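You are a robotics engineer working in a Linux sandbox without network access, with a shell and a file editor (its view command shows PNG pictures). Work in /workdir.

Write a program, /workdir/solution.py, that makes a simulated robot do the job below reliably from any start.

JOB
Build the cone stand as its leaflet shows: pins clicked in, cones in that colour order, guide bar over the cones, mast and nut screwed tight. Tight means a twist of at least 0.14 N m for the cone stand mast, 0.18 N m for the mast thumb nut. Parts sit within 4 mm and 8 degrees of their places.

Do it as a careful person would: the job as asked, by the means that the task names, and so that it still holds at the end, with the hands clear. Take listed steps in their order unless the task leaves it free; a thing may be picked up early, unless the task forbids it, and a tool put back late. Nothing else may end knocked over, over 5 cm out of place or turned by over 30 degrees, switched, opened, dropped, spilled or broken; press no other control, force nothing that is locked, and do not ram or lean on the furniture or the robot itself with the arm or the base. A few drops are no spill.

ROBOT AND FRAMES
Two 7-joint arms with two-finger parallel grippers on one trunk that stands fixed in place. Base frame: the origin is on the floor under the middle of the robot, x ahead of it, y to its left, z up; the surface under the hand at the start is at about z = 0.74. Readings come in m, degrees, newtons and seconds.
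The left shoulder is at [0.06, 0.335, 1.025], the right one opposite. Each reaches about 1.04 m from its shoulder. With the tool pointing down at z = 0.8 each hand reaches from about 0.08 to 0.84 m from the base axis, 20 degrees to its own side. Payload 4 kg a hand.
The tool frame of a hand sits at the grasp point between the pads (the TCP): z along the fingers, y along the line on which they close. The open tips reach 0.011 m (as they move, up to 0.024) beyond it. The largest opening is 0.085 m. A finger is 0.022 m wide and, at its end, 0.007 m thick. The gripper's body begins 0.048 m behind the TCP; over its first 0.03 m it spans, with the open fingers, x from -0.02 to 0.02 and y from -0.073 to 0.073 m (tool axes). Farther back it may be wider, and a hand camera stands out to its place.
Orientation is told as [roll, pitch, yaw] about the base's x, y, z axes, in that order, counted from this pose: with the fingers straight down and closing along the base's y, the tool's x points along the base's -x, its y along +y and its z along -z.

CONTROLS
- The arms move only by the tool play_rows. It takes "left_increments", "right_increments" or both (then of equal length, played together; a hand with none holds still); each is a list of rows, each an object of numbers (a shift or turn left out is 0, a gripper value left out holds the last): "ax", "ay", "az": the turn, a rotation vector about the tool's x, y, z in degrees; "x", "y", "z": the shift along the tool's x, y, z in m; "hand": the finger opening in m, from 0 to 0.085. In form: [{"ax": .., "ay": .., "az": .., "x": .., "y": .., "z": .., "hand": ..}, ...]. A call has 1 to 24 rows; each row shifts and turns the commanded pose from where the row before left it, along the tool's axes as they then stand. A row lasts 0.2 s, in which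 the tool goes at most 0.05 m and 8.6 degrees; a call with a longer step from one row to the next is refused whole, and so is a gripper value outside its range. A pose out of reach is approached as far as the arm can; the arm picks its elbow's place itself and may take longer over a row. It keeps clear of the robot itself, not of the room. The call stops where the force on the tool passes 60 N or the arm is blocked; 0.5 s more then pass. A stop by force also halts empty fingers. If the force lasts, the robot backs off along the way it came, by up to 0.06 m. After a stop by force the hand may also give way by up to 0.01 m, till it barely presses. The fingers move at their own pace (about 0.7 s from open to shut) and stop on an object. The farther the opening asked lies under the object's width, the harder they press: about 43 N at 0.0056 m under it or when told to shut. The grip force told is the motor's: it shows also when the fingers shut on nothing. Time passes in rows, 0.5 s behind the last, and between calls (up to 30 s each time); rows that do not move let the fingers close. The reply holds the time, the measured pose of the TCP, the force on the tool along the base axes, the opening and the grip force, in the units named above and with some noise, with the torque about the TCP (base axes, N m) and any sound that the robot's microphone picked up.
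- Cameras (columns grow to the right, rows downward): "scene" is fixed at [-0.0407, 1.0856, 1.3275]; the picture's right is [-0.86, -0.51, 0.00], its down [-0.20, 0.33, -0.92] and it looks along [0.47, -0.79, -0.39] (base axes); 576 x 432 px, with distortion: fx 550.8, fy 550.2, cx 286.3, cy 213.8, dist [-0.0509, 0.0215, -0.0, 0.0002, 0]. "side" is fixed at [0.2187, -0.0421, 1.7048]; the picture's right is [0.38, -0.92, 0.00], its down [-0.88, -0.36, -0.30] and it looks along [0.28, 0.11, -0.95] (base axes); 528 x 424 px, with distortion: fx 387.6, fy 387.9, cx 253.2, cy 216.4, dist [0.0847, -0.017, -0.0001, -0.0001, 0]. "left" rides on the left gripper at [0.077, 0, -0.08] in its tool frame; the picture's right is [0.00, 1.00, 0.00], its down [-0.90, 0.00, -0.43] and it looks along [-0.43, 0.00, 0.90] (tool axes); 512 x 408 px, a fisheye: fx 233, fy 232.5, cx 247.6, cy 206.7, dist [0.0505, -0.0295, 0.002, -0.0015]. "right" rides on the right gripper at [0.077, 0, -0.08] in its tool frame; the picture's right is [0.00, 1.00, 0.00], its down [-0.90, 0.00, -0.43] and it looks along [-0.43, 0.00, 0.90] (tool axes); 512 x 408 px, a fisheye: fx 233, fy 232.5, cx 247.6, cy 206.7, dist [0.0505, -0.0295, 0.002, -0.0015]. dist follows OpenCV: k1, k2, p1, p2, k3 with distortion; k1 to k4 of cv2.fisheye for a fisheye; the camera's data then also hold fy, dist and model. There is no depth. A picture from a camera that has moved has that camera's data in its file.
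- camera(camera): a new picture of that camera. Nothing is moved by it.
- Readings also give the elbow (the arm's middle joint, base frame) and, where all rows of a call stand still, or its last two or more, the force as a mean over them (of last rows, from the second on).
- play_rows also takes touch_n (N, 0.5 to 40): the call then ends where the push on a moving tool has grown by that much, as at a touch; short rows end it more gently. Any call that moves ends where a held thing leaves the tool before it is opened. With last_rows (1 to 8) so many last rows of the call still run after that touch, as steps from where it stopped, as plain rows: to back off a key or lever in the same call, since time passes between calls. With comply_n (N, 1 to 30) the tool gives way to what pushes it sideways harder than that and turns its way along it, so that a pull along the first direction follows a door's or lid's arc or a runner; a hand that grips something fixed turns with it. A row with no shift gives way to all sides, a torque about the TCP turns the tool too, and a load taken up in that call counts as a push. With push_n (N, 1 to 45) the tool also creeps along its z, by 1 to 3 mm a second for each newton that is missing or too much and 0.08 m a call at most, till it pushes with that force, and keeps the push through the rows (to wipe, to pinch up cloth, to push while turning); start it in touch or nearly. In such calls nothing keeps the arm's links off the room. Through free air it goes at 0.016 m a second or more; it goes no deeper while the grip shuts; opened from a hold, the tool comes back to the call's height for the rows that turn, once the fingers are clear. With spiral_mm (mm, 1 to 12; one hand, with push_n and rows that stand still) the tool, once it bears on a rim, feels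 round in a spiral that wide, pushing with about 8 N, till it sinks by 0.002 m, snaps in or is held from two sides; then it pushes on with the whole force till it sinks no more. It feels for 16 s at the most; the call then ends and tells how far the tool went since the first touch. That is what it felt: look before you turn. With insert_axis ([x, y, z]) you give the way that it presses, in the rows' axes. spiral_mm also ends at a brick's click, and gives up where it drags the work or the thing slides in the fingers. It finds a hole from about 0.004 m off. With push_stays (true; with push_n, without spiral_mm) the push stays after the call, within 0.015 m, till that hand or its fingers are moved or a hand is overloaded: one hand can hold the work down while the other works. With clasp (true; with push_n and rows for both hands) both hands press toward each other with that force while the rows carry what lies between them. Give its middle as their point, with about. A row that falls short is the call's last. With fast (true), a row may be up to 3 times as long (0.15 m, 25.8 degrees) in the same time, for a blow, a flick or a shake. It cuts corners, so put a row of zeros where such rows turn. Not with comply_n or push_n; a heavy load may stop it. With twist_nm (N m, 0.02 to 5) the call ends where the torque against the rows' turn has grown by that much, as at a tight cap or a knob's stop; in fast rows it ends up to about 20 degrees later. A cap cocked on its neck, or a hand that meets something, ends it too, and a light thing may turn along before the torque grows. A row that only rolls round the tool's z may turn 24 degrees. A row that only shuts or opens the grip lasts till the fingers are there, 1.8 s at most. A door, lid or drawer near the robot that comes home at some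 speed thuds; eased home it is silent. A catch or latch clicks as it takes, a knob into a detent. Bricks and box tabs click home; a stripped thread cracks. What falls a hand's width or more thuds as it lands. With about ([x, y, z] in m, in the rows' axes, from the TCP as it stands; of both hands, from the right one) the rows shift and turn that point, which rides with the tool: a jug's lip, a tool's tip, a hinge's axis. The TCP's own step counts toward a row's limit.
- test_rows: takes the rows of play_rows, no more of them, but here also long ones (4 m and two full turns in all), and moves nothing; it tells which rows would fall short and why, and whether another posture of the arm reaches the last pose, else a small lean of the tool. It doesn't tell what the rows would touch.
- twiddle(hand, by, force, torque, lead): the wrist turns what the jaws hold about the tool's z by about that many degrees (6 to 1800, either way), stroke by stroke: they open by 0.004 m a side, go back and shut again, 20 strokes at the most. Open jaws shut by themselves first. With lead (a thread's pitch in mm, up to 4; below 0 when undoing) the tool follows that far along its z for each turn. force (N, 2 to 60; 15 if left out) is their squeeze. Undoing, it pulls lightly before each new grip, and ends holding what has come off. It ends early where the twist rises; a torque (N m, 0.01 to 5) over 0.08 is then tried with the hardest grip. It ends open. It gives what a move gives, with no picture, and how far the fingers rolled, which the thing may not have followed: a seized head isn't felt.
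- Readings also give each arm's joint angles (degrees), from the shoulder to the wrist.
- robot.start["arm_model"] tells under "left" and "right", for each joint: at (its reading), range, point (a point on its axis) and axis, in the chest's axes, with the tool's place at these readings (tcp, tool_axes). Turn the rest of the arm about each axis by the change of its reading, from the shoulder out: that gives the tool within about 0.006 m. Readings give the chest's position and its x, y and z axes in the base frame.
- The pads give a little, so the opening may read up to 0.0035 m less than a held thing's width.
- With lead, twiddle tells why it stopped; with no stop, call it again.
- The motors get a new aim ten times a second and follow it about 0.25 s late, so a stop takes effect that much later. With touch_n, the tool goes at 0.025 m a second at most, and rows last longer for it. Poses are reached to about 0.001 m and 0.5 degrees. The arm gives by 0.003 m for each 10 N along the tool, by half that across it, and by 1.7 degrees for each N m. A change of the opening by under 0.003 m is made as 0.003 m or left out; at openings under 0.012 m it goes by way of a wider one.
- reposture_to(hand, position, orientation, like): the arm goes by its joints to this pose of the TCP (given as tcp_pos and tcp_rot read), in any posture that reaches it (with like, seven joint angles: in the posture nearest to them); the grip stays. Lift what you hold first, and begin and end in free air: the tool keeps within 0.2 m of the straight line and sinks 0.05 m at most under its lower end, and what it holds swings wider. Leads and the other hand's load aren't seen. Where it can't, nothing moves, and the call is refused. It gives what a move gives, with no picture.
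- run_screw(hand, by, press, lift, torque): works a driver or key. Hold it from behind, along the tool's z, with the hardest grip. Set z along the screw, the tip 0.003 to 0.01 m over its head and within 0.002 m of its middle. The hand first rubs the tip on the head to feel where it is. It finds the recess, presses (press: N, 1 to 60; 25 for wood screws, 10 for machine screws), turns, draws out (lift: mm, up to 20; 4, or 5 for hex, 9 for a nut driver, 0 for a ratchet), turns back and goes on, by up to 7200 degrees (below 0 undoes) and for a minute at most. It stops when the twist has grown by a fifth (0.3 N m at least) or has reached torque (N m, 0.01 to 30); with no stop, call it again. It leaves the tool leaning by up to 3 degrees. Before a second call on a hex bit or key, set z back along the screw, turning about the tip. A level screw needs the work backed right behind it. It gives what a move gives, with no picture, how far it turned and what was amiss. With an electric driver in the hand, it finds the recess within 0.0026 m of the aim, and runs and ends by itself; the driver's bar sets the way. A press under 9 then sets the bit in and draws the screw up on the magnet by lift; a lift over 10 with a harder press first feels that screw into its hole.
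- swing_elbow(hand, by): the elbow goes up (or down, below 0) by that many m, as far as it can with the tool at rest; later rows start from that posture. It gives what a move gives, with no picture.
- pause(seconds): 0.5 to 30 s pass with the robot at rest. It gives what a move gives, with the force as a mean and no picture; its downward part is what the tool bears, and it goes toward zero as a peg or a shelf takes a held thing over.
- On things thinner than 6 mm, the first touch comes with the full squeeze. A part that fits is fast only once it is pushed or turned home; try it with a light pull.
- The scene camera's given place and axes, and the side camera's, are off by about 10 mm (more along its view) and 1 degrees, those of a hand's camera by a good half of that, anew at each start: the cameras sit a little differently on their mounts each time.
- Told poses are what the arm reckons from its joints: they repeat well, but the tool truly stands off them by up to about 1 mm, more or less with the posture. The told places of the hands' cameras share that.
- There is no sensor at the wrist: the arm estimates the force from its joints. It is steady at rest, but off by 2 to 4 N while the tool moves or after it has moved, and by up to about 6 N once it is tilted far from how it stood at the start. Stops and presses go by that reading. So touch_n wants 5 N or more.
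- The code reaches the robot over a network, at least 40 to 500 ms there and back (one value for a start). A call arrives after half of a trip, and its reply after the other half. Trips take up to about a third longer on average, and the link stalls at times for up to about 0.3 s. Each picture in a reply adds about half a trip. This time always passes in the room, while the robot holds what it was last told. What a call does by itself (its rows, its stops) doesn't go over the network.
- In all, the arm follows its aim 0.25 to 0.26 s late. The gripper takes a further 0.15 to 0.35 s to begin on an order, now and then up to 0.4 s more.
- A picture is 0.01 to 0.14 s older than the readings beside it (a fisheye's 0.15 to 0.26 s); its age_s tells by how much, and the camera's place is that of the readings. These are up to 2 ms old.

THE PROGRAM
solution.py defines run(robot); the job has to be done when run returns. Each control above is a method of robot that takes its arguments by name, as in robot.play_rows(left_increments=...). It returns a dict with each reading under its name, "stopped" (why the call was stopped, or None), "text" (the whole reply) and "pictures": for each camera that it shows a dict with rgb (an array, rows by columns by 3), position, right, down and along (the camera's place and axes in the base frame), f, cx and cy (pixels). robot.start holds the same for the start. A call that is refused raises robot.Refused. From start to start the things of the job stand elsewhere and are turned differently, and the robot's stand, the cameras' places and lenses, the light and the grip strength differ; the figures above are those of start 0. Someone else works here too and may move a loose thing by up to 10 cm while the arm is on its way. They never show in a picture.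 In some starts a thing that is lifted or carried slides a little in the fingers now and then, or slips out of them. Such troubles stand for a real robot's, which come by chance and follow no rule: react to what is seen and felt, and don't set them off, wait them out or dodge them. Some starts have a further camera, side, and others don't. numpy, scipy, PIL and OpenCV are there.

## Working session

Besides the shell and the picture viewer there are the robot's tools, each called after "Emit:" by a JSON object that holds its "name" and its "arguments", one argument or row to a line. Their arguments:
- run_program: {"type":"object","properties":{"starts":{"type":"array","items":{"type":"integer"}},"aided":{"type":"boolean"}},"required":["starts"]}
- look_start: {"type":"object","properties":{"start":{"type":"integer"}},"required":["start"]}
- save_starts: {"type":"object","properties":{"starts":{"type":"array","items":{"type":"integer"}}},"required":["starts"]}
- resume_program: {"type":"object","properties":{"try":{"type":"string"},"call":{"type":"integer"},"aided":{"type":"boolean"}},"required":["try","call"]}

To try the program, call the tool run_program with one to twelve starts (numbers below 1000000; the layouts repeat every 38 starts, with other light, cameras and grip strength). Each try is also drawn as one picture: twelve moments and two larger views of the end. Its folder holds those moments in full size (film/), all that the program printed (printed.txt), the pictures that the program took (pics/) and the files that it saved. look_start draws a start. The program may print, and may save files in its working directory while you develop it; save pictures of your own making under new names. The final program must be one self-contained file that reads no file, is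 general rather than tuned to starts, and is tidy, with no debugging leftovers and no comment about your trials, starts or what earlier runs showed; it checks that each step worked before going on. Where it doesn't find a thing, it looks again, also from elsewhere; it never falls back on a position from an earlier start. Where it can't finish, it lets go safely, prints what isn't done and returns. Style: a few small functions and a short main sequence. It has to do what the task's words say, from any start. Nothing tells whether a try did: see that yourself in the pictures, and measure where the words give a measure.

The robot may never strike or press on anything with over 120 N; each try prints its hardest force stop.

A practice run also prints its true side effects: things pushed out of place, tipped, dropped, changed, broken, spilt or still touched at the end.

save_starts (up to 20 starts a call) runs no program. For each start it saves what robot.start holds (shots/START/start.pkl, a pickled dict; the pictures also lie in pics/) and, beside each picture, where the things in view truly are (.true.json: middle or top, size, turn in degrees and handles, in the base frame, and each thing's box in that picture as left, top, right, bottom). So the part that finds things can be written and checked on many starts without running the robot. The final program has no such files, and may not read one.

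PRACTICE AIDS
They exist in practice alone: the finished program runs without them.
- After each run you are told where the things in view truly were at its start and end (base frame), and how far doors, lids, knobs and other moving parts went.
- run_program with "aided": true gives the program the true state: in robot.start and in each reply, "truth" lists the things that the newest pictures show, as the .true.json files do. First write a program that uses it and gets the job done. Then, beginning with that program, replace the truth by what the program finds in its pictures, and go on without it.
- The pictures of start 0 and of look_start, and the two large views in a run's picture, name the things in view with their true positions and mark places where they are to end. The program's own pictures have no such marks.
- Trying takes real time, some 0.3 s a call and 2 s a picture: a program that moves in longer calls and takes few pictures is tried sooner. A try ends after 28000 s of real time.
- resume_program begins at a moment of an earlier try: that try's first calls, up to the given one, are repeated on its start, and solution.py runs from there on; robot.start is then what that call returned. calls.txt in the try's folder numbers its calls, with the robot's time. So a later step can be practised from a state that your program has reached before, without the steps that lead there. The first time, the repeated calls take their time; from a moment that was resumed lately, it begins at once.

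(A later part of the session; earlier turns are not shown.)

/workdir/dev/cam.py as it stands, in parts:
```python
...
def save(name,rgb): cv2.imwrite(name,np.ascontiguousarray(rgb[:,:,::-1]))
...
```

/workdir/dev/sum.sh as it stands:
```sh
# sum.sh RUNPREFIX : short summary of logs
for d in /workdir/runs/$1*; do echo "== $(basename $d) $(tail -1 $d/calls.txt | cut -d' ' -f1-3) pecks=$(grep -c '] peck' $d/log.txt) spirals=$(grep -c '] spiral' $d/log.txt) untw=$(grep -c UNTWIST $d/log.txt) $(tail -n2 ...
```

Emit:
{"name": "run_program", "arguments": {
  "starts": [97,98,99,100,101,102,103,105,106,107,108,110],
  "aided": true
}}

```text
start 97: the program ran to its end; ended at 1081 s after 678 calls; force stops 0; side effects: none; picture: runs/040_start97/film.png
truly, at the start (base frame, m): cone stand base middle [0.63, 0.149, 0.748], turned -83.0 degrees; cone holder middle [0.505, -0.138, 0.762], turned 30.0 degrees; hemming thread cone middle [0.535, -0.259, 0.789], turned -111.0 degrees; cone holder middle [0.472, -0.006, 0.762], turned -28.0 degrees; hemming thread cone middle [0.396, -0.183, 0.789], turned -49.0 degrees; cone holder middle [0.356, -0.083, 0.762], turned -105.0 degrees; hemming thread cone middle [0.714, -0.263, 0.789], turned 32.0 degrees; thread guide bar middle [0.406, 0.107, 0.746], turned -4.0 degrees; cone stand mast middle [0.693, -0.037, 0.869], turned -89.0 degrees; spool pin middle [0.548, -0.04, 0.796], turned -89.0 degrees; spool pin middle [0.593, -0.039, 0.796], turned -89.0 degrees; spool pin middle [0.638, -0.038, 0.796], turned -89.0 degrees; mast thumb nut middle [0.399, -0.003, 0.747], turned 66.0 degrees; pin block middle [0.623, -0.038, 0.753], turned -89.0 degrees; quilt block frame middle [0.595, 0.385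, 0.749], turned -90.0 degrees
truly, at the end (base frame, m): cone stand base middle [0.63, 0.149, 0.748], turned -83.0 degrees; cone holder middle [0.616, 0.077, 0.778], turned 31.0 degrees; hemming thread cone middle [0.601, 0.217, 0.81], turned -113.0 degrees; cone holder middle [0.6, 0.216, 0.778], turned -29.0 degrees; hemming thread cone middle [0.609, 0.146, 0.81], turned -48.0 degrees; cone holder middle [0.608, 0.146, 0.778], turned -56.0 degrees; hemming thread cone middle [0.616, 0.076, 0.81], turned 32.0 degrees; thread guide bar middle [0.639, 0.15, 0.952], turned -84.0 degrees; cone stand mast middle [0.667, 0.153, 0.859], turned -118.0 degrees; spool pin middle [0.6, 0.216, 0.786], turned -80.0 degrees; spool pin middle [0.608, 0.146, 0.787], turned -47.0 degrees; spool pin middle [0.616, 0.077, 0.786], turned -90.0 degrees; mast thumb nut middle [0.667, 0.153, 0.966], turned 46.0 degrees; square patch middle [0.495, 0.535, 0.753], turned -90.0 degrees; strip patch middle [0.525, 0.6, 0.753], turned -90.0 degrees; strip patch middle [0.54, 0.665, 0.753], turned -90.0 degrees

start 98: the program ran to its end; ended at 1620 s after 1100 calls; force stops 0; side effects: none; picture: runs/040_start98/film.png
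truly, at the start (base frame, m): cone stand base middle [0.644, 0.187, 0.748], turned -103.0 degrees; cone holder middle [0.503, -0.097, 0.762], turned 103.0 degrees; hemming thread cone middle [0.586, -0.174, 0.789], turned -176.0 degrees; cone holder middle [0.419, -0.055, 0.762], turned -165.0 degrees; hemming thread cone middle [0.704, -0.09, 0.789], turned -15.0 degrees; cone holder middle [0.762, -0.224, 0.762], turned 165.0 degrees; hemming thread cone middle [0.614, -0.086, 0.789], turned 41.0 degrees; thread guide bar middle [0.434, 0.224, 0.746], turned 120.0 degrees; cone stand mast middle [0.698, -0.006, 0.869], turned -97.0 degrees; spool pin middle [0.555, 0.012, 0.796], turned -97.0 degrees; spool pin middle [0.599, 0.006, 0.796], turned -97.0 degrees; spool pin middle [0.644, 0.001, 0.796], turned -97.0 degrees; mast thumb nut middle [0.493, -0.004, 0.747], turned -76.0 degrees; pin block middle [0.629, 0.003, 0.753], turned -97.0 degrees; quilt block frame middle [0.595, 0.435, 0.749], turned -90.0 degrees; cone stand leaflet middle [0.87, 0.038, 0.873], turned -89.0 degrees
truly, at the end (base frame, m): cone stand base middle [0.644, 0.187, 0.748], turned -102.0 degrees; cone holder middle [0.623, 0.192, 0.778], turned 113.0 degrees; hemming thread cone middle [0.638, 0.259, 0.81], turned -176.0 degrees; cone holder middle [0.638, 0.26, 0.778], turned -165.0 degrees; hemming thread cone middle [0.623, 0.192, 0.81], turned -15.0 degrees; cone holder middle [0.607, 0.123, 0.778], turned 160.0 degrees; hemming thread cone middle [0.606, 0.123, 0.81], turned 41.0 degrees; thread guide bar middle [0.654, 0.186, 0.952], turned -104.0 degrees; cone stand mast middle [0.681, 0.179, 0.859], turned -118.0 degrees; spool pin middle [0.638, 0.26, 0.786], turned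 -88.0 degrees; spool pin middle [0.623, 0.192, 0.786], turned -56.0 degrees; spool pin middle [0.607, 0.124, 0.786], turned -70.0 degrees; mast thumb nut middle [0.681, 0.179, 0.966], turned -15.0 degrees; square patch middle [0.495, 0.585, 0.753], turned -90.0 degrees; strip patch middle [0.525, 0.65, 0.753], turned -90.0 degrees; quilt block frame middle [0.595, 0.435, 0.749], turned -90.0 degrees

start 99: the program ran to its end; ended at 1383 s after 778 calls; force stops 0; side effects: none; picture: runs/040_start99/film.png
truly, at the start (base frame, m): cone stand base middle [0.667, 0.128, 0.748], turned -103.0 degrees; cone holder middle [0.72, -0.12, 0.762], turned -159.0 degrees; hemming thread cone middle [0.403, -0.278, 0.789], turned -153.0 degrees; cone holder middle [0.458, -0.17, 0.762], turned -125.0 degrees; hemming thread cone middle [0.587, -0.25, 0.789], turned -136.0 degrees; cone holder middle [0.684, -0.237, 0.762], turned 96.0 degrees; hemming thread cone middle [0.555, -0.15, 0.789], turned -102.0 degrees; thread guide bar middle [0.439, 0.236, 0.746], turned 168.0 degrees; cone stand mast middle [0.664, -0.044, 0.869], turned -96.0 degrees; spool pin middle [0.52, -0.029, 0.796], turned -96.0 degrees; spool pin middle [0.565, -0.034, 0.796], turned -96.0 degrees; spool pin middle [0.609, -0.038, 0.796], turned -96.0 degrees; mast thumb nut middle [0.51, 0.06, 0.747], turned -156.0 degrees; pin block middle [0.594, -0.037, 0.753], turned -96.0 degrees; quilt block frame middle [0.645, 0.385, 0.749], turned -90.0 degrees; square patch middle [0.545, 0.535, 0.753], turned -90.0 degrees
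truly, at the end (base frame, m): cone stand base middle [0.668, 0.128, 0.748], turned -103.0 degrees; cone holder middle [0.646, 0.133, 0.778], turned -160.0 degrees; hemming thread cone middle [0.663, 0.201, 0.81], turned -153.0 degrees; cone holder middle [0.662, 0.201, 0.778], turned -127.0 degrees; hemming thread cone middle [0.648, 0.133, 0.81], turned -165.0 degrees; cone holder middle [0.63, 0.064, 0.778], turned 94.0 degrees; hemming thread cone middle [0.631, 0.065, 0.81], turned -103.0 degrees; thread guide bar middle [0.676, 0.126, 0.952], turned -102.0 degrees; cone stand mast middle [0.704, 0.12, 0.859], turned -124.0 degrees; spool pin middle [0.661, 0.201, 0.786], turned -88.0 degrees; spool pin middle [0.646, 0.133, 0.786], turned -65.0 degrees; spool pin middle [0.63, 0.065, 0.786], turned -97.0 degrees; mast thumb nut middle [0.704, 0.12, 0.966], turned 155.0 degrees; square patch middle [0.545, 0.535, 0.753], turned -90.0 degrees; strip patch middle [0.575, 0.6, 0.753], turned -90.0 degrees; strip patch middle [0.59, 0.665, 0.753], turned -90.0 degrees

start 100: the program ran to its end; ended at 1101 s after 815 calls; force stops 0; side effects: none; picture: runs/040_start100/film.png
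truly, at the start (base frame, m): cone stand base middle [0.68, 0.107, 0.748], turned 86.0 degrees; cone holder middle [0.377, -0.211, 0.762], turned -66.0 degrees; hemming thread cone middle [0.27, -0.099, 0.789], turned 87.0 degrees; cone holder middle [0.608, -0.196, 0.762], turned 9.0 degrees; hemming thread cone middle [0.511, -0.232, 0.789], turned -76.0 degrees; cone holder middle [0.689, -0.343, 0.762], turned -149.0 degrees; hemming thread cone middle [0.433, -0.119, 0.789], turned -168.0 degrees; thread guide bar middle [0.411, 0.033, 0.746], turned -68.0 degrees; cone stand mast middle [0.727, -0.101, 0.869], turned -96.0 degrees; spool pin middle [0.582, -0.085, 0.796], turned -96.0 degrees; spool pin middle [0.627, -0.09, 0.796], turned -96.0 degrees; spool pin middle [0.672, -0.095, 0.796], turned -96.0 degrees; mast thumb nut middle [0.572, -0.359, 0.747], turned 77.0 degrees; quilt block frame middle [0.595, 0.335, 0.749], turned -90.0 degrees; pin block middle [0.657, -0.093, 0.753], turned -96.0 degrees
truly, at the end (base frame, m): cone stand base middle [0.679, 0.107, 0.748], turned 86.0 degrees; cone holder middle [0.696, 0.035, 0.778], turned -67.0 degrees; hemming thread cone middle [0.695, 0.035, 0.81], turned 87.0 degrees; cone holder middle [0.701, 0.105, 0.778], turned -32.0 degrees; hemming thread cone middle [0.7, 0.105, 0.81], turned -76.0 degrees; cone holder middle [0.707, 0.175, 0.778], turned -160.0 degrees; hemming thread cone middle [0.705, 0.176, 0.81], turned -168.0 degrees; thread guide bar middle [0.67, 0.108, 0.952], turned 86.0 degrees; cone stand mast middle [0.642, 0.11, 0.859], turned -104.0 degrees; spool pin middle [0.697, 0.035, 0.786], turned -66.0 degrees; spool pin middle [0.702, 0.105, 0.786], turned 164.0 degrees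; spool pin middle [0.707, 0.175, 0.786], turned -96.0 degrees; mast thumb nut middle [0.642, 0.11, 0.966], turned 47.0 degrees; square patch middle [0.495, 0.485, 0.753], turned -90.0 degrees; strip patch middle [0.525, 0.55, 0.753], turned -90.0 degrees; strip patch middle [0.54, 0.615, 0.753], turned -90.0 degrees

start 101: the program ran to its end; ended at 1087 s after 780 calls; force stops 0; side effects: none; picture: runs/040_start101/film.png
truly, at the start (base frame, m): cone stand base middle [0.699, 0.281, 0.748], turned 94.0 degrees; cone holder middle [0.406, 0.181, 0.762], turned 104.0 degrees; hemming thread cone middle [0.597, -0.019, 0.789], turned -124.0 degrees; cone holder middle [0.388, 0.277, 0.762], turned -87.0 degrees; hemming thread cone middle [0.685, -0.011, 0.789], turned -20.0 degrees; cone holder middle [0.569, 0.211, 0.762], turned 83.0 degrees; hemming thread cone middle [0.514, -0.014, 0.789], turned 91.0 degrees; thread guide bar middle [0.536, 0.344, 0.746], turned -86.0 degrees; cone stand mast middle [0.665, 0.076, 0.869], turned -93.0 degrees; spool pin middle [0.52, 0.084, 0.796], turned -93.0 degrees; spool pin middle [0.565, 0.081, 0.796], turned -93.0 degrees; spool pin middle [0.61, 0.079, 0.796], turned -93.0 degrees; mast thumb nut middle [0.312, 0.123, 0.747], turned 107.0 degrees; pin block middle [0.595, 0.08, 0.753], turned -93.0 degrees; quilt block frame middle [0.595, 0.535, 0.749], turned -90.0 degrees; cone stand leaflet middle [0.874, 0.135, 0.873], turned -90.0 degrees
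truly, at the end (base frame, m): cone stand base middle [0.698, 0.281, 0.748], turned 94.0 degrees; cone holder middle [0.72, 0.282, 0.778], turned 104.0 degrees; hemming thread cone middle [0.725, 0.211, 0.81], turned -123.0 degrees; cone holder middle [0.725, 0.212, 0.778], turned -106.0 degrees; hemming thread cone middle [0.721, 0.282, 0.81], turned -19.0 degrees; cone holder middle [0.716, 0.353, 0.778], turned 83.0 degrees; hemming thread cone middle [0.715, 0.353, 0.81], turned 92.0 degrees; thread guide bar middle [0.689, 0.28, 0.952], turned 93.0 degrees; cone stand mast middle [0.661, 0.279, 0.859], turned -70.0 degrees; spool pin middle [0.725, 0.212, 0.786], turned -83.0 degrees; spool pin middle [0.72, 0.282, 0.786], turned -53.0 degrees; spool pin middle [0.716, 0.352, 0.786], turned -90.0 degrees; mast thumb nut middle [0.661, 0.279, 0.966], turned 86.0 degrees; quilt block frame middle [0.595, 0.535, 0.749], turned -90.0 degrees; square patch middle [0.495, 0.685, 0.753], turned -90.0 degrees; strip patch middle [0.525, 0.75, 0.753], turned -90.0 degrees

start 102: the program ran to its end; ended at 1102 s after 691 calls; force stops 0; side effects: none; picture: runs/040_start102/film.png
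truly, at the start (base frame, m): cone stand base middle [0.638, 0.244, 0.748], turned -89.0 degrees; cone holder middle [0.677, -0.156, 0.762], turned 75.0 degrees; hemming thread cone middle [0.516, -0.099, 0.789], turned 159.0 degrees; cone holder middle [0.431, 0.175, 0.762], turned 173.0 degrees; hemming thread cone middle [0.594, -0.076, 0.789], turned 93.0 degrees; cone holder middle [0.692, -0.054, 0.762], turned -69.0 degrees; hemming thread cone middle [0.379, -0.019, 0.789], turned -78.0 degrees; thread guide bar middle [0.471, 0.322, 0.746], turned -3.0 degrees; cone stand mast middle [0.644, 0.096, 0.869], turned -77.0 degrees; spool pin middle [0.503, 0.063, 0.796], turned -77.0 degrees; spool pin middle [0.547, 0.073, 0.796], turned -77.0 degrees; spool pin middle [0.591, 0.083, 0.796], turned -77.0 degrees; mast thumb nut middle [0.417, 0.102, 0.747], turned -84.0 degrees; pin block middle [0.576, 0.08, 0.753], turned -77.0 degrees; quilt block frame middle [0.595, 0.485, 0.749], turned -90.0 degrees; square patch middle [0.495, 0.635, 0.753], turned -90.0 degrees
truly, at the end (base frame, m): cone stand base middle [0.638, 0.244, 0.748], turned -89.0 degrees; cone holder middle [0.617, 0.173, 0.778], turned 76.0 degrees; hemming thread cone middle [0.616, 0.313, 0.81], turned 160.0 degrees; cone holder middle [0.615, 0.313, 0.778], turned 171.0 degrees; hemming thread cone middle [0.617, 0.244, 0.81], turned 93.0 degrees; cone holder middle [0.616, 0.243, 0.778], turned -60.0 degrees; hemming thread cone middle [0.617, 0.173, 0.81], turned -78.0 degrees; thread guide bar middle [0.647, 0.245, 0.952], turned -90.0 degrees; cone stand mast middle [0.675, 0.244, 0.859], turned -67.0 degrees; spool pin middle [0.614, 0.313, 0.786], turned -78.0 degrees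; spool pin middle [0.616, 0.243, 0.786], turned -46.0 degrees; spool pin middle [0.617, 0.173, 0.786], turned -77.0 degrees; mast thumb nut middle [0.675, 0.244, 0.966], turned -114.0 degrees; square patch middle [0.495, 0.635, 0.753], turned -90.0 degrees; quilt block frame middle [0.595, 0.485, 0.749], turned -90.0 degrees; strip patch middle [0.525, 0.7, 0.753], turned -90.0 degrees

start 103: the program ran to its end; ended at 1033 s after 757 calls; force stops 0; side effects: none; picture: runs/040_start103/film.png
truly, at the start (base frame, m): cone stand base middle [0.705, 0.061, 0.748], turned -101.0 degrees; cone holder middle [0.5, -0.204, 0.762], turned -122.0 degrees; hemming thread cone middle [0.779, -0.233, 0.789], turned 101.0 degrees; cone holder middle [0.375, 0.044, 0.762], turned -6.0 degrees; hemming thread cone middle [0.765, -0.318, 0.789], turned -168.0 degrees; cone holder middle [0.6, -0.185, 0.762], turned -149.0 degrees; hemming thread cone middle [0.415, -0.209, 0.789], turned -106.0 degrees; thread guide bar middle [0.526, 0.082, 0.746], turned -57.0 degrees; cone stand mast middle [0.722, -0.107, 0.869], turned -89.0 degrees; spool pin middle [0.577, -0.11, 0.796], turned -89.0 degrees; spool pin middle [0.622, -0.109, 0.796], turned -89.0 degrees; spool pin middle [0.667, -0.108, 0.796], turned -89.0 degrees; mast thumb nut middle [0.565, -0.044, 0.747], turned -132.0 degrees; quilt block frame middle [0.645, 0.335, 0.749], turned -90.0 degrees; square patch middle [0.545, 0.485, 0.753], turned -90.0 degrees; pin block middle [0.652, -0.108, 0.753], turned -89.0 degrees
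truly, at the end (base frame, m): cone stand base middle [0.706, 0.061, 0.748], turned -101.0 degrees; cone holder middle [0.684, 0.066, 0.778], turned -93.0 degrees; hemming thread cone middle [0.697, 0.134, 0.81], turned 101.0 degrees; cone holder middle [0.698, 0.134, 0.778], turned -7.0 degrees; hemming thread cone middle [0.683, 0.065, 0.81], turned -167.0 degrees; cone holder middle [0.67, -0.004, 0.778], turned -150.0 degrees; hemming thread cone middle [0.669, -0.004, 0.81], turned -104.0 degrees; thread guide bar middle [0.714, 0.059, 0.952], turned -100.0 degrees; cone stand mast middle [0.742, 0.054, 0.859], turned -126.0 degrees; spool pin middle [0.697, 0.134, 0.786], turned -89.0 degrees; spool pin middle [0.683, 0.066, 0.786], turned -49.0 degrees; spool pin middle [0.67, -0.003, 0.786], turned -88.0 degrees; mast thumb nut middle [0.742, 0.054, 0.966], turned -107.0 degrees; square patch middle [0.545, 0.485, 0.753], turned -90.0 degrees; strip patch middle [0.575, 0.55, 0.753], turned -90.0 degrees; strip patch middle [0.59, 0.615, 0.753], turned -90.0 degrees

start 105: the program ran to its end; ended at 907 s after 636 calls; force stops 0; side effects: none; picture: runs/040_start105/film.png
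truly, at the start (base frame, m): cone stand base middle [0.672, 0.213, 0.748], turned 104.0 degrees; cone holder middle [0.472, 0.08, 0.762], turned 167.0 degrees; hemming thread cone middle [0.408, -0.125, 0.789], turned -168.0 degrees; cone holder middle [0.61, -0.117, 0.762], turned -152.0 degrees; hemming thread cone middle [0.748, -0.221, 0.789], turned -26.0 degrees; cone holder middle [0.724, -0.067, 0.762], turned -72.0 degrees; hemming thread cone middle [0.505, -0.057, 0.789], turned 173.0 degrees; thread guide bar middle [0.447, 0.241, 0.746], turned -13.0 degrees; cone stand mast middle [0.721, 0.044, 0.869], turned -87.0 degrees; spool pin middle [0.576, 0.037, 0.796], turned -87.0 degrees; spool pin middle [0.621, 0.039, 0.796], turned -87.0 degrees; spool pin middle [0.666, 0.041, 0.796], turned -87.0 degrees; mast thumb nut middle [0.543, 0.35, 0.747], turned 118.0 degrees; pin block middle [0.651, 0.041, 0.753], turned -87.0 degrees; quilt block frame middle [0.595, 0.485, 0.749], turned -90.0 degrees
truly, at the end (base frame, m): cone stand base middle [0.672, 0.213, 0.748], turned 104.0 degrees; cone holder middle [0.711, 0.151, 0.778], turned 168.0 degrees; hemming thread cone middle [0.711, 0.15, 0.81], turned -168.0 degrees; cone holder middle [0.694, 0.219, 0.778], turned -162.0 degrees; hemming thread cone middle [0.694, 0.221, 0.81], turned -86.0 degrees; cone holder middle [0.676, 0.286, 0.778], turned -72.0 degrees; hemming thread cone middle [0.677, 0.286, 0.81], turned 174.0 degrees; thread guide bar middle [0.663, 0.211, 0.952], turned 104.0 degrees; cone stand mast middle [0.636, 0.204, 0.859], turned -87.0 degrees; spool pin middle [0.711, 0.151, 0.786], turned -89.0 degrees; spool pin middle [0.694, 0.219, 0.786], turned 162.0 degrees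; spool pin middle [0.676, 0.286, 0.786], turned -87.0 degrees; mast thumb nut middle [0.636, 0.204, 0.966], turned 93.0 degrees; square patch middle [0.495, 0.635, 0.753], turned -90.0 degrees; quilt block frame middle [0.595, 0.485, 0.749], turned -90.0 degrees; strip patch middle [0.525, 0.7, 0.753], turned -90.0 degrees

start 106: the program ran to its end; ended at 1120 s after 707 calls; force stops 0; side effects: none; picture: runs/040_start106/film.png
truly, at the start (base frame, m): cone stand base middle [0.646, 0.144, 0.748], turned -73.0 degrees; cone holder middle [0.634, -0.283, 0.762], turned 14.0 degrees; hemming thread cone middle [0.754, -0.3, 0.789], turned -178.0 degrees; cone holder middle [0.436, -0.032, 0.762], turned 4.0 degrees; hemming thread cone middle [0.738, -0.213, 0.789], turned -6.0 degrees; cone holder middle [0.736, -0.132, 0.762], turned -83.0 degrees; hemming thread cone middle [0.642, -0.14, 0.789], turned 47.0 degrees; thread guide bar middle [0.415, 0.142, 0.746], turned 44.0 degrees; cone stand mast middle [0.736, -0.035, 0.869], turned -85.0 degrees; spool pin middle [0.592, -0.047, 0.796], turned -85.0 degrees; spool pin middle [0.637, -0.043, 0.796], turned -85.0 degrees; spool pin middle [0.681, -0.04, 0.796], turned -85.0 degrees; mast thumb nut middle [0.797, -0.195, 0.747], turned -96.0 degrees; quilt block frame middle [0.645, 0.385, 0.749], turned -90.0 degrees; pin block middle [0.666, -0.041, 0.753], turned -85.0 degrees
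truly, at the end (base frame, m): cone stand base middle [0.646, 0.144, 0.748], turned -73.0 degrees; cone holder middle [0.646, 0.071, 0.778], turned 14.0 degrees; hemming thread cone middle [0.602, 0.204, 0.81], turned -172.0 degrees; cone holder middle [0.603, 0.204, 0.778], turned 2.0 degrees; hemming thread cone middle [0.624, 0.137, 0.81], turned -6.0 degrees; cone holder middle [0.625, 0.137, 0.778], turned -142.0 degrees; hemming thread cone middle [0.645, 0.07, 0.81], turned 46.0 degrees; thread guide bar middle [0.655, 0.146, 0.952], turned -71.0 degrees; cone stand mast middle [0.682, 0.155, 0.859], turned -82.0 degrees; spool pin middle [0.604, 0.204, 0.786], turned -65.0 degrees; spool pin middle [0.624, 0.137, 0.786], turned -25.0 degrees; spool pin middle [0.645, 0.071, 0.786], turned -85.0 degrees; mast thumb nut middle [0.682, 0.155, 0.966], turned -71.0 degrees; square patch middle [0.545, 0.535, 0.753], turned -90.0 degrees; strip patch middle [0.575, 0.6, 0.753], turned -90.0 degrees; strip patch middle [0.59, 0.665, 0.753], turned -90.0 degrees

start 107: the program ran to its end; ended at 1003 s after 714 calls; force stops 0; side effects: none; picture: runs/040_start107/film.png
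truly, at the start (base frame, m): cone stand base middle [0.62, 0.178, 0.748], turned -95.0 degrees; cone holder middle [0.685, -0.23, 0.762], turned -18.0 degrees; hemming thread cone middle [0.603, -0.114, 0.789], turned 168.0 degrees; cone holder middle [0.453, -0.081, 0.762], turned -57.0 degrees; hemming thread cone middle [0.582, -0.267, 0.789], turned -86.0 degrees; cone holder middle [0.685, -0.063, 0.762], turned -95.0 degrees; hemming thread cone middle [0.321, -0.104, 0.789], turned 101.0 degrees; thread guide bar middle [0.435, 0.246, 0.746], turned -170.0 degrees; cone stand mast middle [0.656, 0.006, 0.869], turned -90.0 degrees; spool pin middle [0.511, 0.005, 0.796], turned -90.0 degrees; spool pin middle [0.556, 0.006, 0.796], turned -90.0 degrees; spool pin middle [0.601, 0.006, 0.796], turned -90.0 degrees; mast thumb nut middle [0.526, -0.119, 0.747], turned 75.0 degrees; pin block middle [0.586, 0.006, 0.753], turned -90.0 degrees; quilt block frame middle [0.595, 0.435, 0.749], turned -90.0 degrees
truly, at the end (base frame, m): cone stand base middle [0.62, 0.178, 0.748], turned -95.0 degrees; cone holder middle [0.591, 0.11, 0.778], turned -16.0 degrees; hemming thread cone middle [0.605, 0.251, 0.81], turned 169.0 degrees; cone holder middle [0.605, 0.25, 0.778], turned -56.0 degrees; hemming thread cone middle [0.598, 0.18, 0.81], turned -87.0 degrees; cone holder middle [0.598, 0.181, 0.778], turned -96.0 degrees; hemming thread cone middle [0.591, 0.11, 0.81], turned 101.0 degrees; thread guide bar middle [0.629, 0.177, 0.952], turned -95.0 degrees; cone stand mast middle [0.657, 0.175, 0.859], turned -79.0 degrees; spool pin middle [0.604, 0.25, 0.786], turned -92.0 degrees; spool pin middle [0.598, 0.18, 0.786], turned -58.0 degrees;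 spool pin middle [0.591, 0.111, 0.786], turned -89.0 degrees; mast thumb nut middle [0.657, 0.175, 0.966], turned 56.0 degrees; square patch middle [0.495, 0.585, 0.753], turned -90.0 degrees; strip patch middle [0.525, 0.65, 0.753], turned -90.0 degrees; quilt block frame middle [0.595, 0.435, 0.749], turned -90.0 degrees

start 108: the program ran to its end; ended at 1944 s after 1234 calls; force stops 0; side effects: none; picture: runs/040_start108/film.png
truly, at the start (base frame, m): cone stand base middle [0.671, 0.085, 0.748], turned -78.0 degrees; cone holder middle [0.47, -0.365, 0.762], turned -176.0 degrees; hemming thread cone middle [0.482, -0.206, 0.789], turned 90.0 degrees; cone holder middle [0.364, -0.086, 0.762], turned 134.0 degrees; hemming thread cone middle [0.579, -0.319, 0.789], turned -18.0 degrees; cone holder middle [0.707, -0.322, 0.762], turned -75.0 degrees; hemming thread cone middle [0.666, -0.181, 0.789], turned -96.0 degrees; thread guide bar middle [0.413, 0.079, 0.746], turned 170.0 degrees; cone stand mast middle [0.634, -0.073, 0.869], turned -78.0 degrees; spool pin middle [0.492, -0.102, 0.796], turned -78.0 degrees; spool pin middle [0.536, -0.093, 0.796], turned -78.0 degrees; spool pin middle [0.58, -0.084, 0.796], turned -78.0 degrees; mast thumb nut middle [0.527, 0.069, 0.747], turned 94.0 degrees; pin block middle [0.565, -0.087, 0.753], turned -78.0 degrees; quilt block frame middle [0.595, 0.335, 0.749], turned -90.0 degrees; square patch middle [0.495, 0.485, 0.753], turned -90.0 degrees
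truly, at the end (base frame, m): cone stand base middle [0.671, 0.085, 0.748], turned -78.0 degrees; cone holder middle [0.649, 0.08, 0.778], turned 179.0 degrees; hemming thread cone middle [0.635, 0.148, 0.81], turned 90.0 degrees; cone holder middle [0.635, 0.149, 0.778], turned 138.0 degrees; hemming thread cone middle [0.65, 0.079, 0.81], turned -17.0 degrees; cone holder middle [0.664, 0.012, 0.778], turned -75.0 degrees; hemming thread cone middle [0.665, 0.012, 0.81], turned -80.0 degrees; thread guide bar middle [0.688, 0.113, 0.95], turned -136.0 degrees; cone stand mast middle [0.708, 0.093, 0.859], turned -59.0 degrees; spool pin middle [0.634, 0.149, 0.786], turned -72.0 degrees; spool pin middle [0.649, 0.08, 0.786], turned -37.0 degrees; spool pin middle [0.663, 0.012, 0.786], turned -78.0 degrees; mast thumb nut middle [0.708, 0.093, 0.966], turned 93.0 degrees; square patch middle [0.495, 0.485, 0.753], turned -90.0 degrees; strip patch middle [0.525, 0.55, 0.753], turned -90.0 degrees; strip patch middle [0.54, 0.615, 0.753], turned -90.0 degrees
Stopped because the nut doesn't get tight. Not done: screwing the nut tight, the last look

start 110: the program ran to its end; ended at 1428 s after 1006 calls; force stops 0; side effects: none; picture: runs/040_start110/film.png
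truly, at the start (base frame, m): cone stand base middle [0.655, 0.103, 0.748], turned -84.0 degrees; cone holder middle [0.421, -0.147, 0.762], turned 60.0 degrees; hemming thread cone middle [0.318, -0.136, 0.789], turned 62.0 degrees; cone holder middle [0.386, -0.29, 0.762], turned 44.0 degrees; hemming thread cone middle [0.66, -0.26, 0.789], turned 52.0 degrees; cone holder middle [0.522, -0.19, 0.762], turned -119.0 degrees; hemming thread cone middle [0.377, -0.032, 0.789], turned -105.0 degrees; thread guide bar middle [0.416, 0.139, 0.746], turned 177.0 degrees; cone stand mast middle [0.728, -0.068, 0.869], turned -80.0 degrees; spool pin middle [0.585, -0.093, 0.796], turned -80.0 degrees; spool pin middle [0.63, -0.085, 0.796], turned -80.0 degrees; spool pin middle [0.674, -0.078, 0.796], turned -80.0 degrees; mast thumb nut middle [0.473, 0.044, 0.747], turned -17.0 degrees; pin block middle [0.659, -0.08, 0.753], turned -80.0 degrees; quilt block frame middle [0.595, 0.385, 0.749], turned -90.0 degrees
truly, at the end (base frame, m): cone stand base middle [0.655, 0.104, 0.748], turned -84.0 degrees; cone holder middle [0.626, 0.171, 0.778], turned 56.0 degrees; hemming thread cone middle [0.627, 0.17, 0.81], turned 62.0 degrees; cone holder middle [0.641, 0.031, 0.778], turned 44.0 degrees; hemming thread cone middle [0.634, 0.101, 0.81], turned 117.0 degrees; cone holder middle [0.633, 0.101, 0.778], turned -118.0 degrees; hemming thread cone middle [0.641, 0.032, 0.81], turned -105.0 degrees; thread guide bar middle [0.664, 0.107, 0.952], turned -88.0 degrees; cone stand mast middle [0.693, 0.108, 0.859], turned -79.0 degrees; spool pin middle [0.625, 0.171, 0.786], turned -80.0 degrees; spool pin middle [0.633, 0.101, 0.786], turned -30.0 degrees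; spool pin middle [0.64, 0.032, 0.786], turned -79.0 degrees; mast thumb nut middle [0.693, 0.108, 0.966], turned -69.0 degrees; square patch middle [0.495, 0.535, 0.753], turned -90.0 degrees; strip patch middle [0.525, 0.6, 0.753], turned -90.0 degrees; strip patch middle [0.54, 0.665, 0.753], turned -90.0 degrees
```

```bash
cd /workdir; sh dev/sum.sh 040 14
```

```text
== 040_start100 815 1100.8 s pecks=40 spirals=0 untw=1 
== 040_start101 780 1086.9 s pecks=31 spirals=0 untw=2 
[697] relay bar inf 5.3 [0.38  0.06  0.74  3.837 0.   ] left [0.    0.    0.012] 0 4.03
[721] set down 0.1
== 040_start102 691 1102.1 s pecks=16 spirals=0 untw=2 
[456] SETBACK the holder has been moved
== 040_start103 757 1033.1 s pecks=14 spirals=0 untw=0 
== 040_start105 636 907.2 s pecks=12 spirals=0 untw=1 
== 040_start106 707 1119.9 s pecks=14 spirals=0 untw=3 
[523] SETBACK the holder has been moved
== 040_start107 714 1002.8 s pecks=30 spirals=0 untw=0 
== 040_start108 1234 1943.8 s pecks=17 spirals=0 untw=11 Stopped because the nut doesn't get tight. Not done: screwing the nut tight, the last look
[673] STOPPED 675.1 stopped in row 4 (right hand): the held thing left the tool; the commanded pose is now the measured one [ 0.694 -0.166  0.965 29.951 14.8  ] [0.2 1.  
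[673] SETBACK the pink slipped out of the fingers
[771]    fallen pink [0.58  0.356] [  0.675  -0.156   0.767 282.378  74.582] ('L', [-1.0, 3.3, 1.9], 'tilt', 74)
[771] relay pink 2.7 3.5 [  0.56    0.      0.74  191.802   0.   ] right [-0.005  0.     0.1  ] 65 102.37
[794] set down 2.9
[939] STOPPED 941.6 stopped in row 6 (left hand): the held thing left the tool; the commanded pose is now the measured one [ 0.537  0.066  0.986 -6.851 14.9  ] [-0.7  0.8
[939] SETBACK the nut slipped out of the fingers
[1419] SETBACK the nut doesn't get tight
[1509] SETBACK the nut doesn't get tight
[1597] SETBACK the nut doesn't get tight
[1680] SETBACK the nut doesn't get tight
[1765] SETBACK the nut doesn't get tight
[1854] SETBACK the nut doesn't get tight
[1937] SETBACK the nut doesn't get tight
== 040_start110 1006 1428.2 s pecks=18 spirals=0 untw=5 
[651] STOPPED 653.5 stopped in row 6 (right hand): the held thing left the tool; the commanded pose is now the measured one [ 0.635 -0.097  0.992 49.826 15.2  ] [0.4 1.9 
[651] SETBACK the teal slipped out of the fingers
[753]    fallen teal [0.827 0.215] [ 0.632 -0.177  0.766 63.695 97.307] ('L', [-0.5, -0.4, 0.0], 'tilt', 96)
[753] relay teal 2.3 1.1 [  0.54    0.      0.74  186.132   0.   ] right [0.   0.   0.05] 55 -116.30
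[783] set down 1.0
[868] SETBACK the teal slipped out of the fingers
[983]    fallen teal [0.648] [  0.634   0.101   0.766 -31.18    0.28 ] ('L', [-0.2, 0.6, 4.7], 'tilt', 0)
== 040_start97 678 1081.3 s pecks=17 spirals=0 untw=1 
== 040_start98 1100 1619.9 s pecks=36 spirals=0 untw=6 
[371] STOPPED 372.8 stopped in row 4 (left hand): the held thing left the tool; the commanded pose is now the measured one [  0.611   0.106   0.817 -99.6     0.1  ] [ 0.6
[371] SETBACK the pin slipped out of the fingers
[481]    fallen pin [0.64  0.782] [  0.627   0.026   0.744 266.9    71.334] ('L', [0.3, -1.9, 0.9], 'tilt', 72)
[615] SETBACK the pin doesn't click in
[739]    fallen pin [0.623 0.772] [  0.598   0.109   0.764 228.419  91.364] ('L', [0.3, -1.3, 1.2], 'tilt', 90)
[739] relay pin inf 9.5 [ 0.5    0.08   0.746  0.    90.   ] left [0.011 0.    0.047] -120 -131.58
[776] set down 0.8
[930]    fallen pin [0.759 0.647] [ 0.501  0.082  0.746 -0.11  90.817] ('L', [0.4, -1.2, -0.3], 'tilt', 90)
[1242] STOPPED 1244.1 stopped in row 7 (left hand): the held thing left the tool; the commanded pose is now the measured one [ 0.554  0.135  0.989 20.074 15.   ] [ 0.8 -0
[1242] SETBACK the nut slipped out of the fingers
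== 040_start99 778 1382.2 s pecks=14 spirals=0 untw=1 
[743] SETBACK the teal has been moved
```

```bash
cd /workdir && grep -n -E 'plan bar|plan nut|fitted bar|fitted nut|square|strokes|SETBACK|peck|deeper|rim|seated' runs/040_start108/log.txt | tail -60 | cut -c1-260
```

```text
30:[139] rim -0.0
31:[139] peck 0 [0.937 0.126 0.027]
32:[139] peck 1 [-0.245  0.314 -0.087]
33:[139] peck 2 [ 0.526 -1.144 -0.1  ]
34:[139] peck 3 [ 1.626  1.556 -0.   ]
35:[139] peck 4 [-1.44  -1.332 -4.9  ]
36:[161] v23 seated mast: off [ 0.9 -0.4 -0.1] tilt 0 w 0.0099
38:[165] strokes left 18 40.0 -80.0 [10.3, 41.4, 12.5, 66.2, -50.6, 65.5, -92.9]
67:[371] rim 1.3
68:[371] peck 0 [-1.154 -0.07  -0.4  ]
69:[371] peck 1 [-1.248  0.336 -2.999]
71:[390] v32 seated pin: off [-0.1  0.5 -0.8] tilt 2 w 0.0116
83:[415] rim -0.1
84:[415] peck 0 [-0.886  0.149 -4.564]
86:[431] v39 seated pin: off [-0.1  0.5  0.8] tilt 1 w 0.0119
98:[461] rim -0.3
99:[461] peck 0 [-0.937 -0.087 -4.2  ]
101:[475] v46 seated pin: off [-0.4 -0.4  0.6] tilt 1 w 0.0119
113:[508] peck 0 [ -0.147  -0.498 -69.9  ]
114:[514] v53 seated holder: off [-0.1  0.   0.4] tilt 0 w 0.0252
126:[546] peck 0 [ -0.783   0.898 -69.418]
127:[552] v60 seated holder: off [-2.4 -0.9 -0.2] tilt 1 w 0.0249
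139:[578] peck 0 [ -0.374   0.624 -70.   ]
140:[584] v67 seated holder: off [-0.7 -1.   0.6] tilt 0 w 0.0255
152:[616] peck 0 [  0.176  -0.257 -64.977]
153:[622] v74 seated orange: off [-0.2 -0.7 -0. ] tilt 1 w 0.0215
165:[648] peck 0 [  0.683  -0.156 -65.183]
166:[654] v81 seated teal: off [-0.9 -0.9 -0.1] tilt 1 w 0.0212
176:[673] SETBACK the pink slipped out of the fingers [[-33.5, 15.0, -6.6, 78.7, 1.8, 86.3, 26.8], [8.8, 40.3, -6.8, 63.0, 0.0, 62.8, 16.4]]
213:[879] peck 0 [  1.342   0.534 -64.978]
214:[886] v126 seated pink: off [-0.7  0.3 -0.2] tilt 1 w 0.0212
216:[889] plan bar 4.8 left 0.014 15 -99.96094506003203 [27.1, 48.0, -6.4, 63.7, 12.2, 54.7, -26.5]
226:[913] peck 0 [ -0.467   0.146 -25.589]
227:[919] v133 seated bar: off [-0.2 -0.6 -0.1] tilt 0 w 0.022
228:[922] v134 fitted bar base(0.671,0.085,0.74 y-78 t0) bar(0.68,0.086,0.939 y-76 t6) mast(0.708,0.093,0.746 y-59 t0)
229:[922] plan nut 2.2 left 0.015 15 30.0 [24.0, 46.9, 0.0, 47.0, 9.2, 73.8, -36.8]
237:[939] SETBACK the nut slipped out of the fingers [[28.3, 24.9, -6.4, 86.0, 11.0, 56.3, -32.0], [-63.6, 21.2, -51.6, 78.5, 15.9, 87.9, 13.4]]
244:[1004] plan nut 2.8 left 0.016 25 30.0 [-59.3, 19.8, -45.3, 78.0, 14.2, 87.9, 15.1]
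254:[1030] rim 0.3
255:[1030] peck 0 [ -0.087  -0.141 -14.227]
256:[1038] v154 seated nut: off [-0.9 -0.2  0.4] tilt 180 w 0.0249
257:[1041] v155 fitted nut base(0.671,0.085,0.74 y-78 t0) bar(0.68,0.086,0.939 y-76 t7) mast(0.708,0.093,0.746 y-59 t0) nut(0.707,0.093,0.958 y13 t174)
258:[1041] strokes left 18 40.0 -80.0 [8.7, 45.1, -41.1, 61.3, 49.8, 68.2, -59.5]
280:[1252] square left [ 0.677  0.086  0.96  11.998 15.   ]
281:[1256] v158 square base(0.671,0.085,0.74 y-78 t0) holder(0.649,0.08,0.756 y179 t0) cone(0.65,0.079,0.761 y-17 t0) bar(0.71,0.064,0.94 y5 t6) mast(0.708,0.093,0.746 y-59 t0) pin(0.649,0.08,0.746 y-37 t0) nut(0.708,0.092,0.958 y87 t174)
282:[1266] v159 squared base(0.671,0.085,0.74 y-78 t0) holder(0.649,0.08,0.756 y179 t0) cone(0.65,0.079,0.761 y-17 t0) bar(0.71,0.064,0.94 y5 t6) mast(0.708,0.093,0.746 y-59 t0) pin(0.649,0.08,0.746 y-37 t0) nut(0.708,0.092,0.958 y87 t174)
283:[1266] strokes left 18 40.0 -80.0 [11.3, 46.8, -38.0, 52.3, 38.8, 78.8, -53.7]
304:[1419] SETBACK the nut doesn't get tight [[3.5, 47.3, -42.4, 53.0, 34.5, 71.3, -17.0], [-59.1, 19.5, -44.2, 78.2, 13.4, 87.7, 15.8]]
312:[1492] strokes left 18 40.0 -80.0 [-52.1, 17.8, -33.8, 77.9, 9.8, 87.4, 19.2]
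316:[1509] SETBACK the nut doesn't get tight [[6.1, 45.2, -34.3, 53.8, 28.0, 69.0, -14.2], [-58.2, 19.5, -43.6, 77.9, 13.3, 87.8, 15.6]]
324:[1582] strokes left 18 40.0 -80.0 [-59.1, 19.9, -45.0, 77.7, 13.9, 87.8, 15.8]
328:[1597] SETBACK the nut doesn't get tight [[3.2, 46.9, -42.1, 53.7, 34.2, 70.5, -16.8], [-51.6, 17.7, -32.9, 77.9, 9.5, 87.2, 19.4]]
334:[1665] strokes left 18 40.0 -80.0 [-51.9, 17.8, -32.9, 78.0, 9.1, 87.3, 19.7]
338:[1680] SETBACK the nut doesn't get tight [[5.9, 45.6, -35.6, 53.5, 29.4, 69.6, -14.7], [-60.5, 20.5, -47.0, 77.7, 14.6, 88.4, 14.8]]
346:[1752] strokes left 18 40.0 -80.0 [-58.5, 19.7, -44.2, 77.6, 13.7, 87.9, 15.6]
350:[1765] SETBACK the nut doesn't get tight [[3.9, 47.0, -41.6, 53.2, 34.3, 71.2, -16.9], [-59.3, 19.5, -44.4, 78.2, 13.2, 87.4, 16.1]]
358:[1840] strokes left 18 40.0 -80.0 [-59.3, 19.4, -44.1, 78.5, 13.0, 87.2, 16.3]
362:[1854] SETBACK the nut doesn't get tight [[3.8, 47.2, -41.6, 52.9, 33.9, 71.2, -16.6], [-52.2, 17.6, -33.1, 78.2, 9.0, 87.1, 19.5]]
368:[1921] strokes left 18 40.0 -80.0 [-58.4, 19.7, -44.1, 77.6, 13.6, 88.2, 15.3]
372:[1937] SETBACK the nut doesn't get tight [[4.2, 46.8, -40.9, 53.2, 33.9, 70.9, -16.7], [-60.9, 20.7, -47.7, 77.7, 14.9, 88.1, 14.5]]
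```

```bash
cd /workdir && ls -l --time-style=full-iso runs/040_start108/{solution.py,log.txt,film.png,v000.pkl} runs/040_start97/film.png | awk '{print $6,$7,$9}'; sed -n 229,257p runs/040_start108/log.txt | cut -c1-200; for d in runs/040_start*; do echo $(basename $d) $(grep -B3 'seated nut' $d/log.txt | grep -E 'peck|deeper' | tail -2 | cut -c1-70); done; cat dev/near.py; cat dev/p1.py
```

```text
1970-01-01 00:00:00.000000000 runs/040_start108/film.png
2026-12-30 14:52:48.978372715 runs/040_start108/log.txt
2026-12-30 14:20:14.918022351 runs/040_start108/solution.py
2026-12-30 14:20:21.636178236 runs/040_start108/v000.pkl
1970-01-01 00:00:00.000000000 runs/040_start97/film.png
[922] plan nut 2.2 left 0.015 15 30.0 [24.0, 46.9, 0.0, 47.0, 9.2, 73.8, -36.8]
[927] v135 confirm nut
[927]    see nut True 50 0.7 [ 0.776 -0.267 -0.     0.044 -0.   ] [0.1, -0.1]
[929] v136 confirm nut
[929]    see nut True 50 0.79 [ 0.023 -0.205 -0.    -0.165 -0.   ] [0.1, -0.3]
[936] v137 gripped nut: off [-0.8  0.3  0.5] tilt 0 w 0.0255
[939] v138 lifted nut: off [-0.7  0.3 -0.3] tilt 0 w 0.0255
[939] STOPPED 941.6 stopped in row 6 (left hand): the held thing left the tool; the commanded pose is now the measured one [ 0.537  0.066  0.986 -6.851 14.9  ] [-0.7  0.8  1.3]
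[939] SETBACK the nut slipped out of the fingers [[28.3, 24.9, -6.4, 86.0, 11.0, 56.3, -32.0], [-63.6, 21.2, -51.6, 78.5, 15.9, 87.9, 13.4]]
[984] UNTWIST right [-74.9, 41.8, -82.3, 70.3, 26.7, 100.4, 91.3]
[984]    -> [-27.9, 14.6, 0.8, 79.0, -0.1, 86.3, 28.6] [ 0.43  -0.53   1.091 -0.1    0.1  ]
[1004]    stock []
[1004]    stock []
[1004]    candidate nut False 0.36 0.71 [ 0.455  0.119  0.74  -0.199  0.   ] [-0.6, 0.0]
[1004] stock [('base', [-0.1, -0.3, -0.2]), ('block', [-0.7, -0.2, -0.3]), ('leaflet', None), ('orange', [0.5, 0.8]), ('teal', [-0.2, 1.3]), ('pink', [-0.8, -0.2]), ('holder', [0.2, -0.2]), ('holder',
[1004] plan nut 2.8 left 0.016 25 30.0 [-59.3, 19.8, -45.3, 78.0, 14.2, 87.9, 15.1]
[1014] v149 confirm nut
[1014]    see nut True 50 0.69 [ 1.314 -0.132  0.    -0.123  0.   ] [0.8, -0.1]
[1016] v150 confirm nut
[1016]    see nut True 50 0.68 [ 0.182 -0.052  0.    -0.261  0.   ] [0.9, -0.2]
[1023] v151 gripped nut: off [-0.7 -0.1  0.5] tilt 180 w 0.0252
[1026] v152 lifted nut: off [-1.1  0.6  0. ] tilt 179 w 0.0252
[1030] v153 confirm base nut: off [-1.3  0.8  0. ] tilt 179 w 0.0252
[1030]    see base True 74 0.93 [ 0.321  0.139 -0.    -0.418  0.   ] [0.2, -0.1, -0.6]
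[1030]    joints [ 0.71   0.092  1.002  9.657 25.3  ] [8.5, 45.6, -42.5, 59.9, 50.7, 69.9, -59.2]
[1030] rim 0.3
[1030] peck 0 [ -0.087  -0.141 -14.227]
[1038] v154 seated nut: off [-0.9 -0.2  0.4] tilt 180 w 0.0249
[1041] v155 fitted nut base(0.671,0.085,0.74 y-78 t0) bar(0.68,0.086,0.939 y-76 t7) mast(0.708,0.093,0.746 y-59 t0) nut(0.707,0.093,0.958 y13 t174)
040_start100 [804] peck 0 [ 1.561 -0.634 -8.074]
040_start101 [828] peck 0 [ 0.338 0.893 -8.295]
040_start102 [798] peck 1 [ 0.056 0.588 -0.228] [798] peck 2 [-0.917 -1.006 -8.344]
040_start103 [684] peck 0 [-0.635 -0.568 -1.191] [684] peck 1 [-1.325 -0.415 -8.873]
040_start105 [653] peck 0 [ 1.224 0.721 -8.2 ]
040_start106 [849] peck 0 [-0.265 0.423 -8.182]
040_start107 [739] peck 0 [-0.592 -0.152 -8.195]
040_start108 [1030] peck 0 [ -0.087 -0.141 -14.227]
040_start110 [1064] peck 0 [-0.784 -0.457 -7.973]
040_start97 [767] peck 0 [-0.392 -0.611 -7.822]
040_start98 [1320] peck 0 [-0.343 0.581 -8.2 ]
040_start99 [964] peck 0 [ 0.175 -0.309 -0.327] [964] peck 1 [-1.364 0.059 -8.111]
from vl import *
# near.py RUN first count x y z half  : crops round a point
run,first,count=sys.argv[1],int(sys.argv[2]),int(sys.argv[3]); c=np.array(list(map(float,sys.argv[4:7]))); h=int(sys.argv[7]); ims=[]
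for i in range(first,first+count):
    try: v=load(f'/workdir/runs/{run}/v{i:03d}.pkl')
    except: break
    w=mkview(v,v['mounts']); px=w.pixels(w.seen(c)); u,r=px.astype(int)
    if not(0<u<512 and 0<r<408): continue
    im=np.pad((255*(w.picture['rgb']/255.)**.75).astype(np.uint8),((h,h),(h,h),(0,0))); im=cv2.resize(im[r:r+2*h,u:u+2*h],(300,300),interpolation=cv2.INTER_CUBIC)
    cv2.putText(im,f'{i} {v["label"]}',(3,14),0,0.5,(255,255,0),1); ims.append(im)
ims=ims[:12]
while len(ims)%4: ims.append(ims[0]*0)
save(sys.argv[8] if len(sys.argv)>8 else '/workdir/tmp/a.png',np.vstack([np.hstack(ims[i:i+4]) for i in range(0,len(ims),4)]))
from vl import *
import vl
class R: pass
def mkhands(s=0):
    r=R(); r.start=pickle.load(open(f'/workdir/shots/{s}/start.pkl','rb')); return [Hand(r,'left'),Hand(r,'right')]
def last_scene(run,n=-1):
    v=load(sorted(glob.glob(f'/workdir/runs/{run}/v*.pkl'))[n]); S=restore(v); S0=restore(load(f'/workdir/runs/{run}/v018.pkl'))
    for t,t0 in zip(S.things,S0.things): t.home=t0.pose.copy(); t.fallen=t.lying()
    return S
if __name__=='__main__':
    S=last_scene('037_start89'); hands=mkhands(); T=S.known(); th=[t for t in T if t.lying()][0]; print(th.pose,S.leaflet.pose)
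    goal=S.base.place(*PIN_HOLES[2],0.0125,-90); others=S.known(but=th); width,lows,_=GRIPS['pin']
    for lean in STEEP_LEANS:
        for low in lows:
            h=hold_at(th,width,low,lean); print(lean,low,[(np.min(np.r_[rate_headings(a,th,h,.04,others)[1],99]).round(1),np.min(np.r_[rate_headings(a,Thing('pin',goal),h,.0175,others)[1],99]).round(1)) for a in hands].__repr__().replace('np.float64',''))
    t0=time.time(); print(plan_relay(hands,th,goal,.0175,T),time.time()-t0)
    print([len(free_spots(th,(TABLE+.006,h,90),T)) for h in range(0,360,45)])
```

```bash
cd /workdir && ./py near.py 040_start108 135 2 0.527 0.069 0.748 40 /workdir/tmp/a1.png; ./py near.py 040_start108 139 12 0.4555 0.119 0.748 40 /workdir/tmp/a2.png; ./py near.py 040_start108 153 3 0.709 0.093 0.985 70 /workdir/tmp/a3.png; python3 -c "
from PIL import Image
ims=[Image.open(f'tmp/a{i}.png') for i in (1,2,3)]
o=Image.new('RGB',(1200,sum(i.height for i in ims))); y=0
for i in ims: o.paste(i,(0,y)); y+=i.height
o.save('tmp/a.png'); print(o.size)"
```

```text
(1200, 1500)
```

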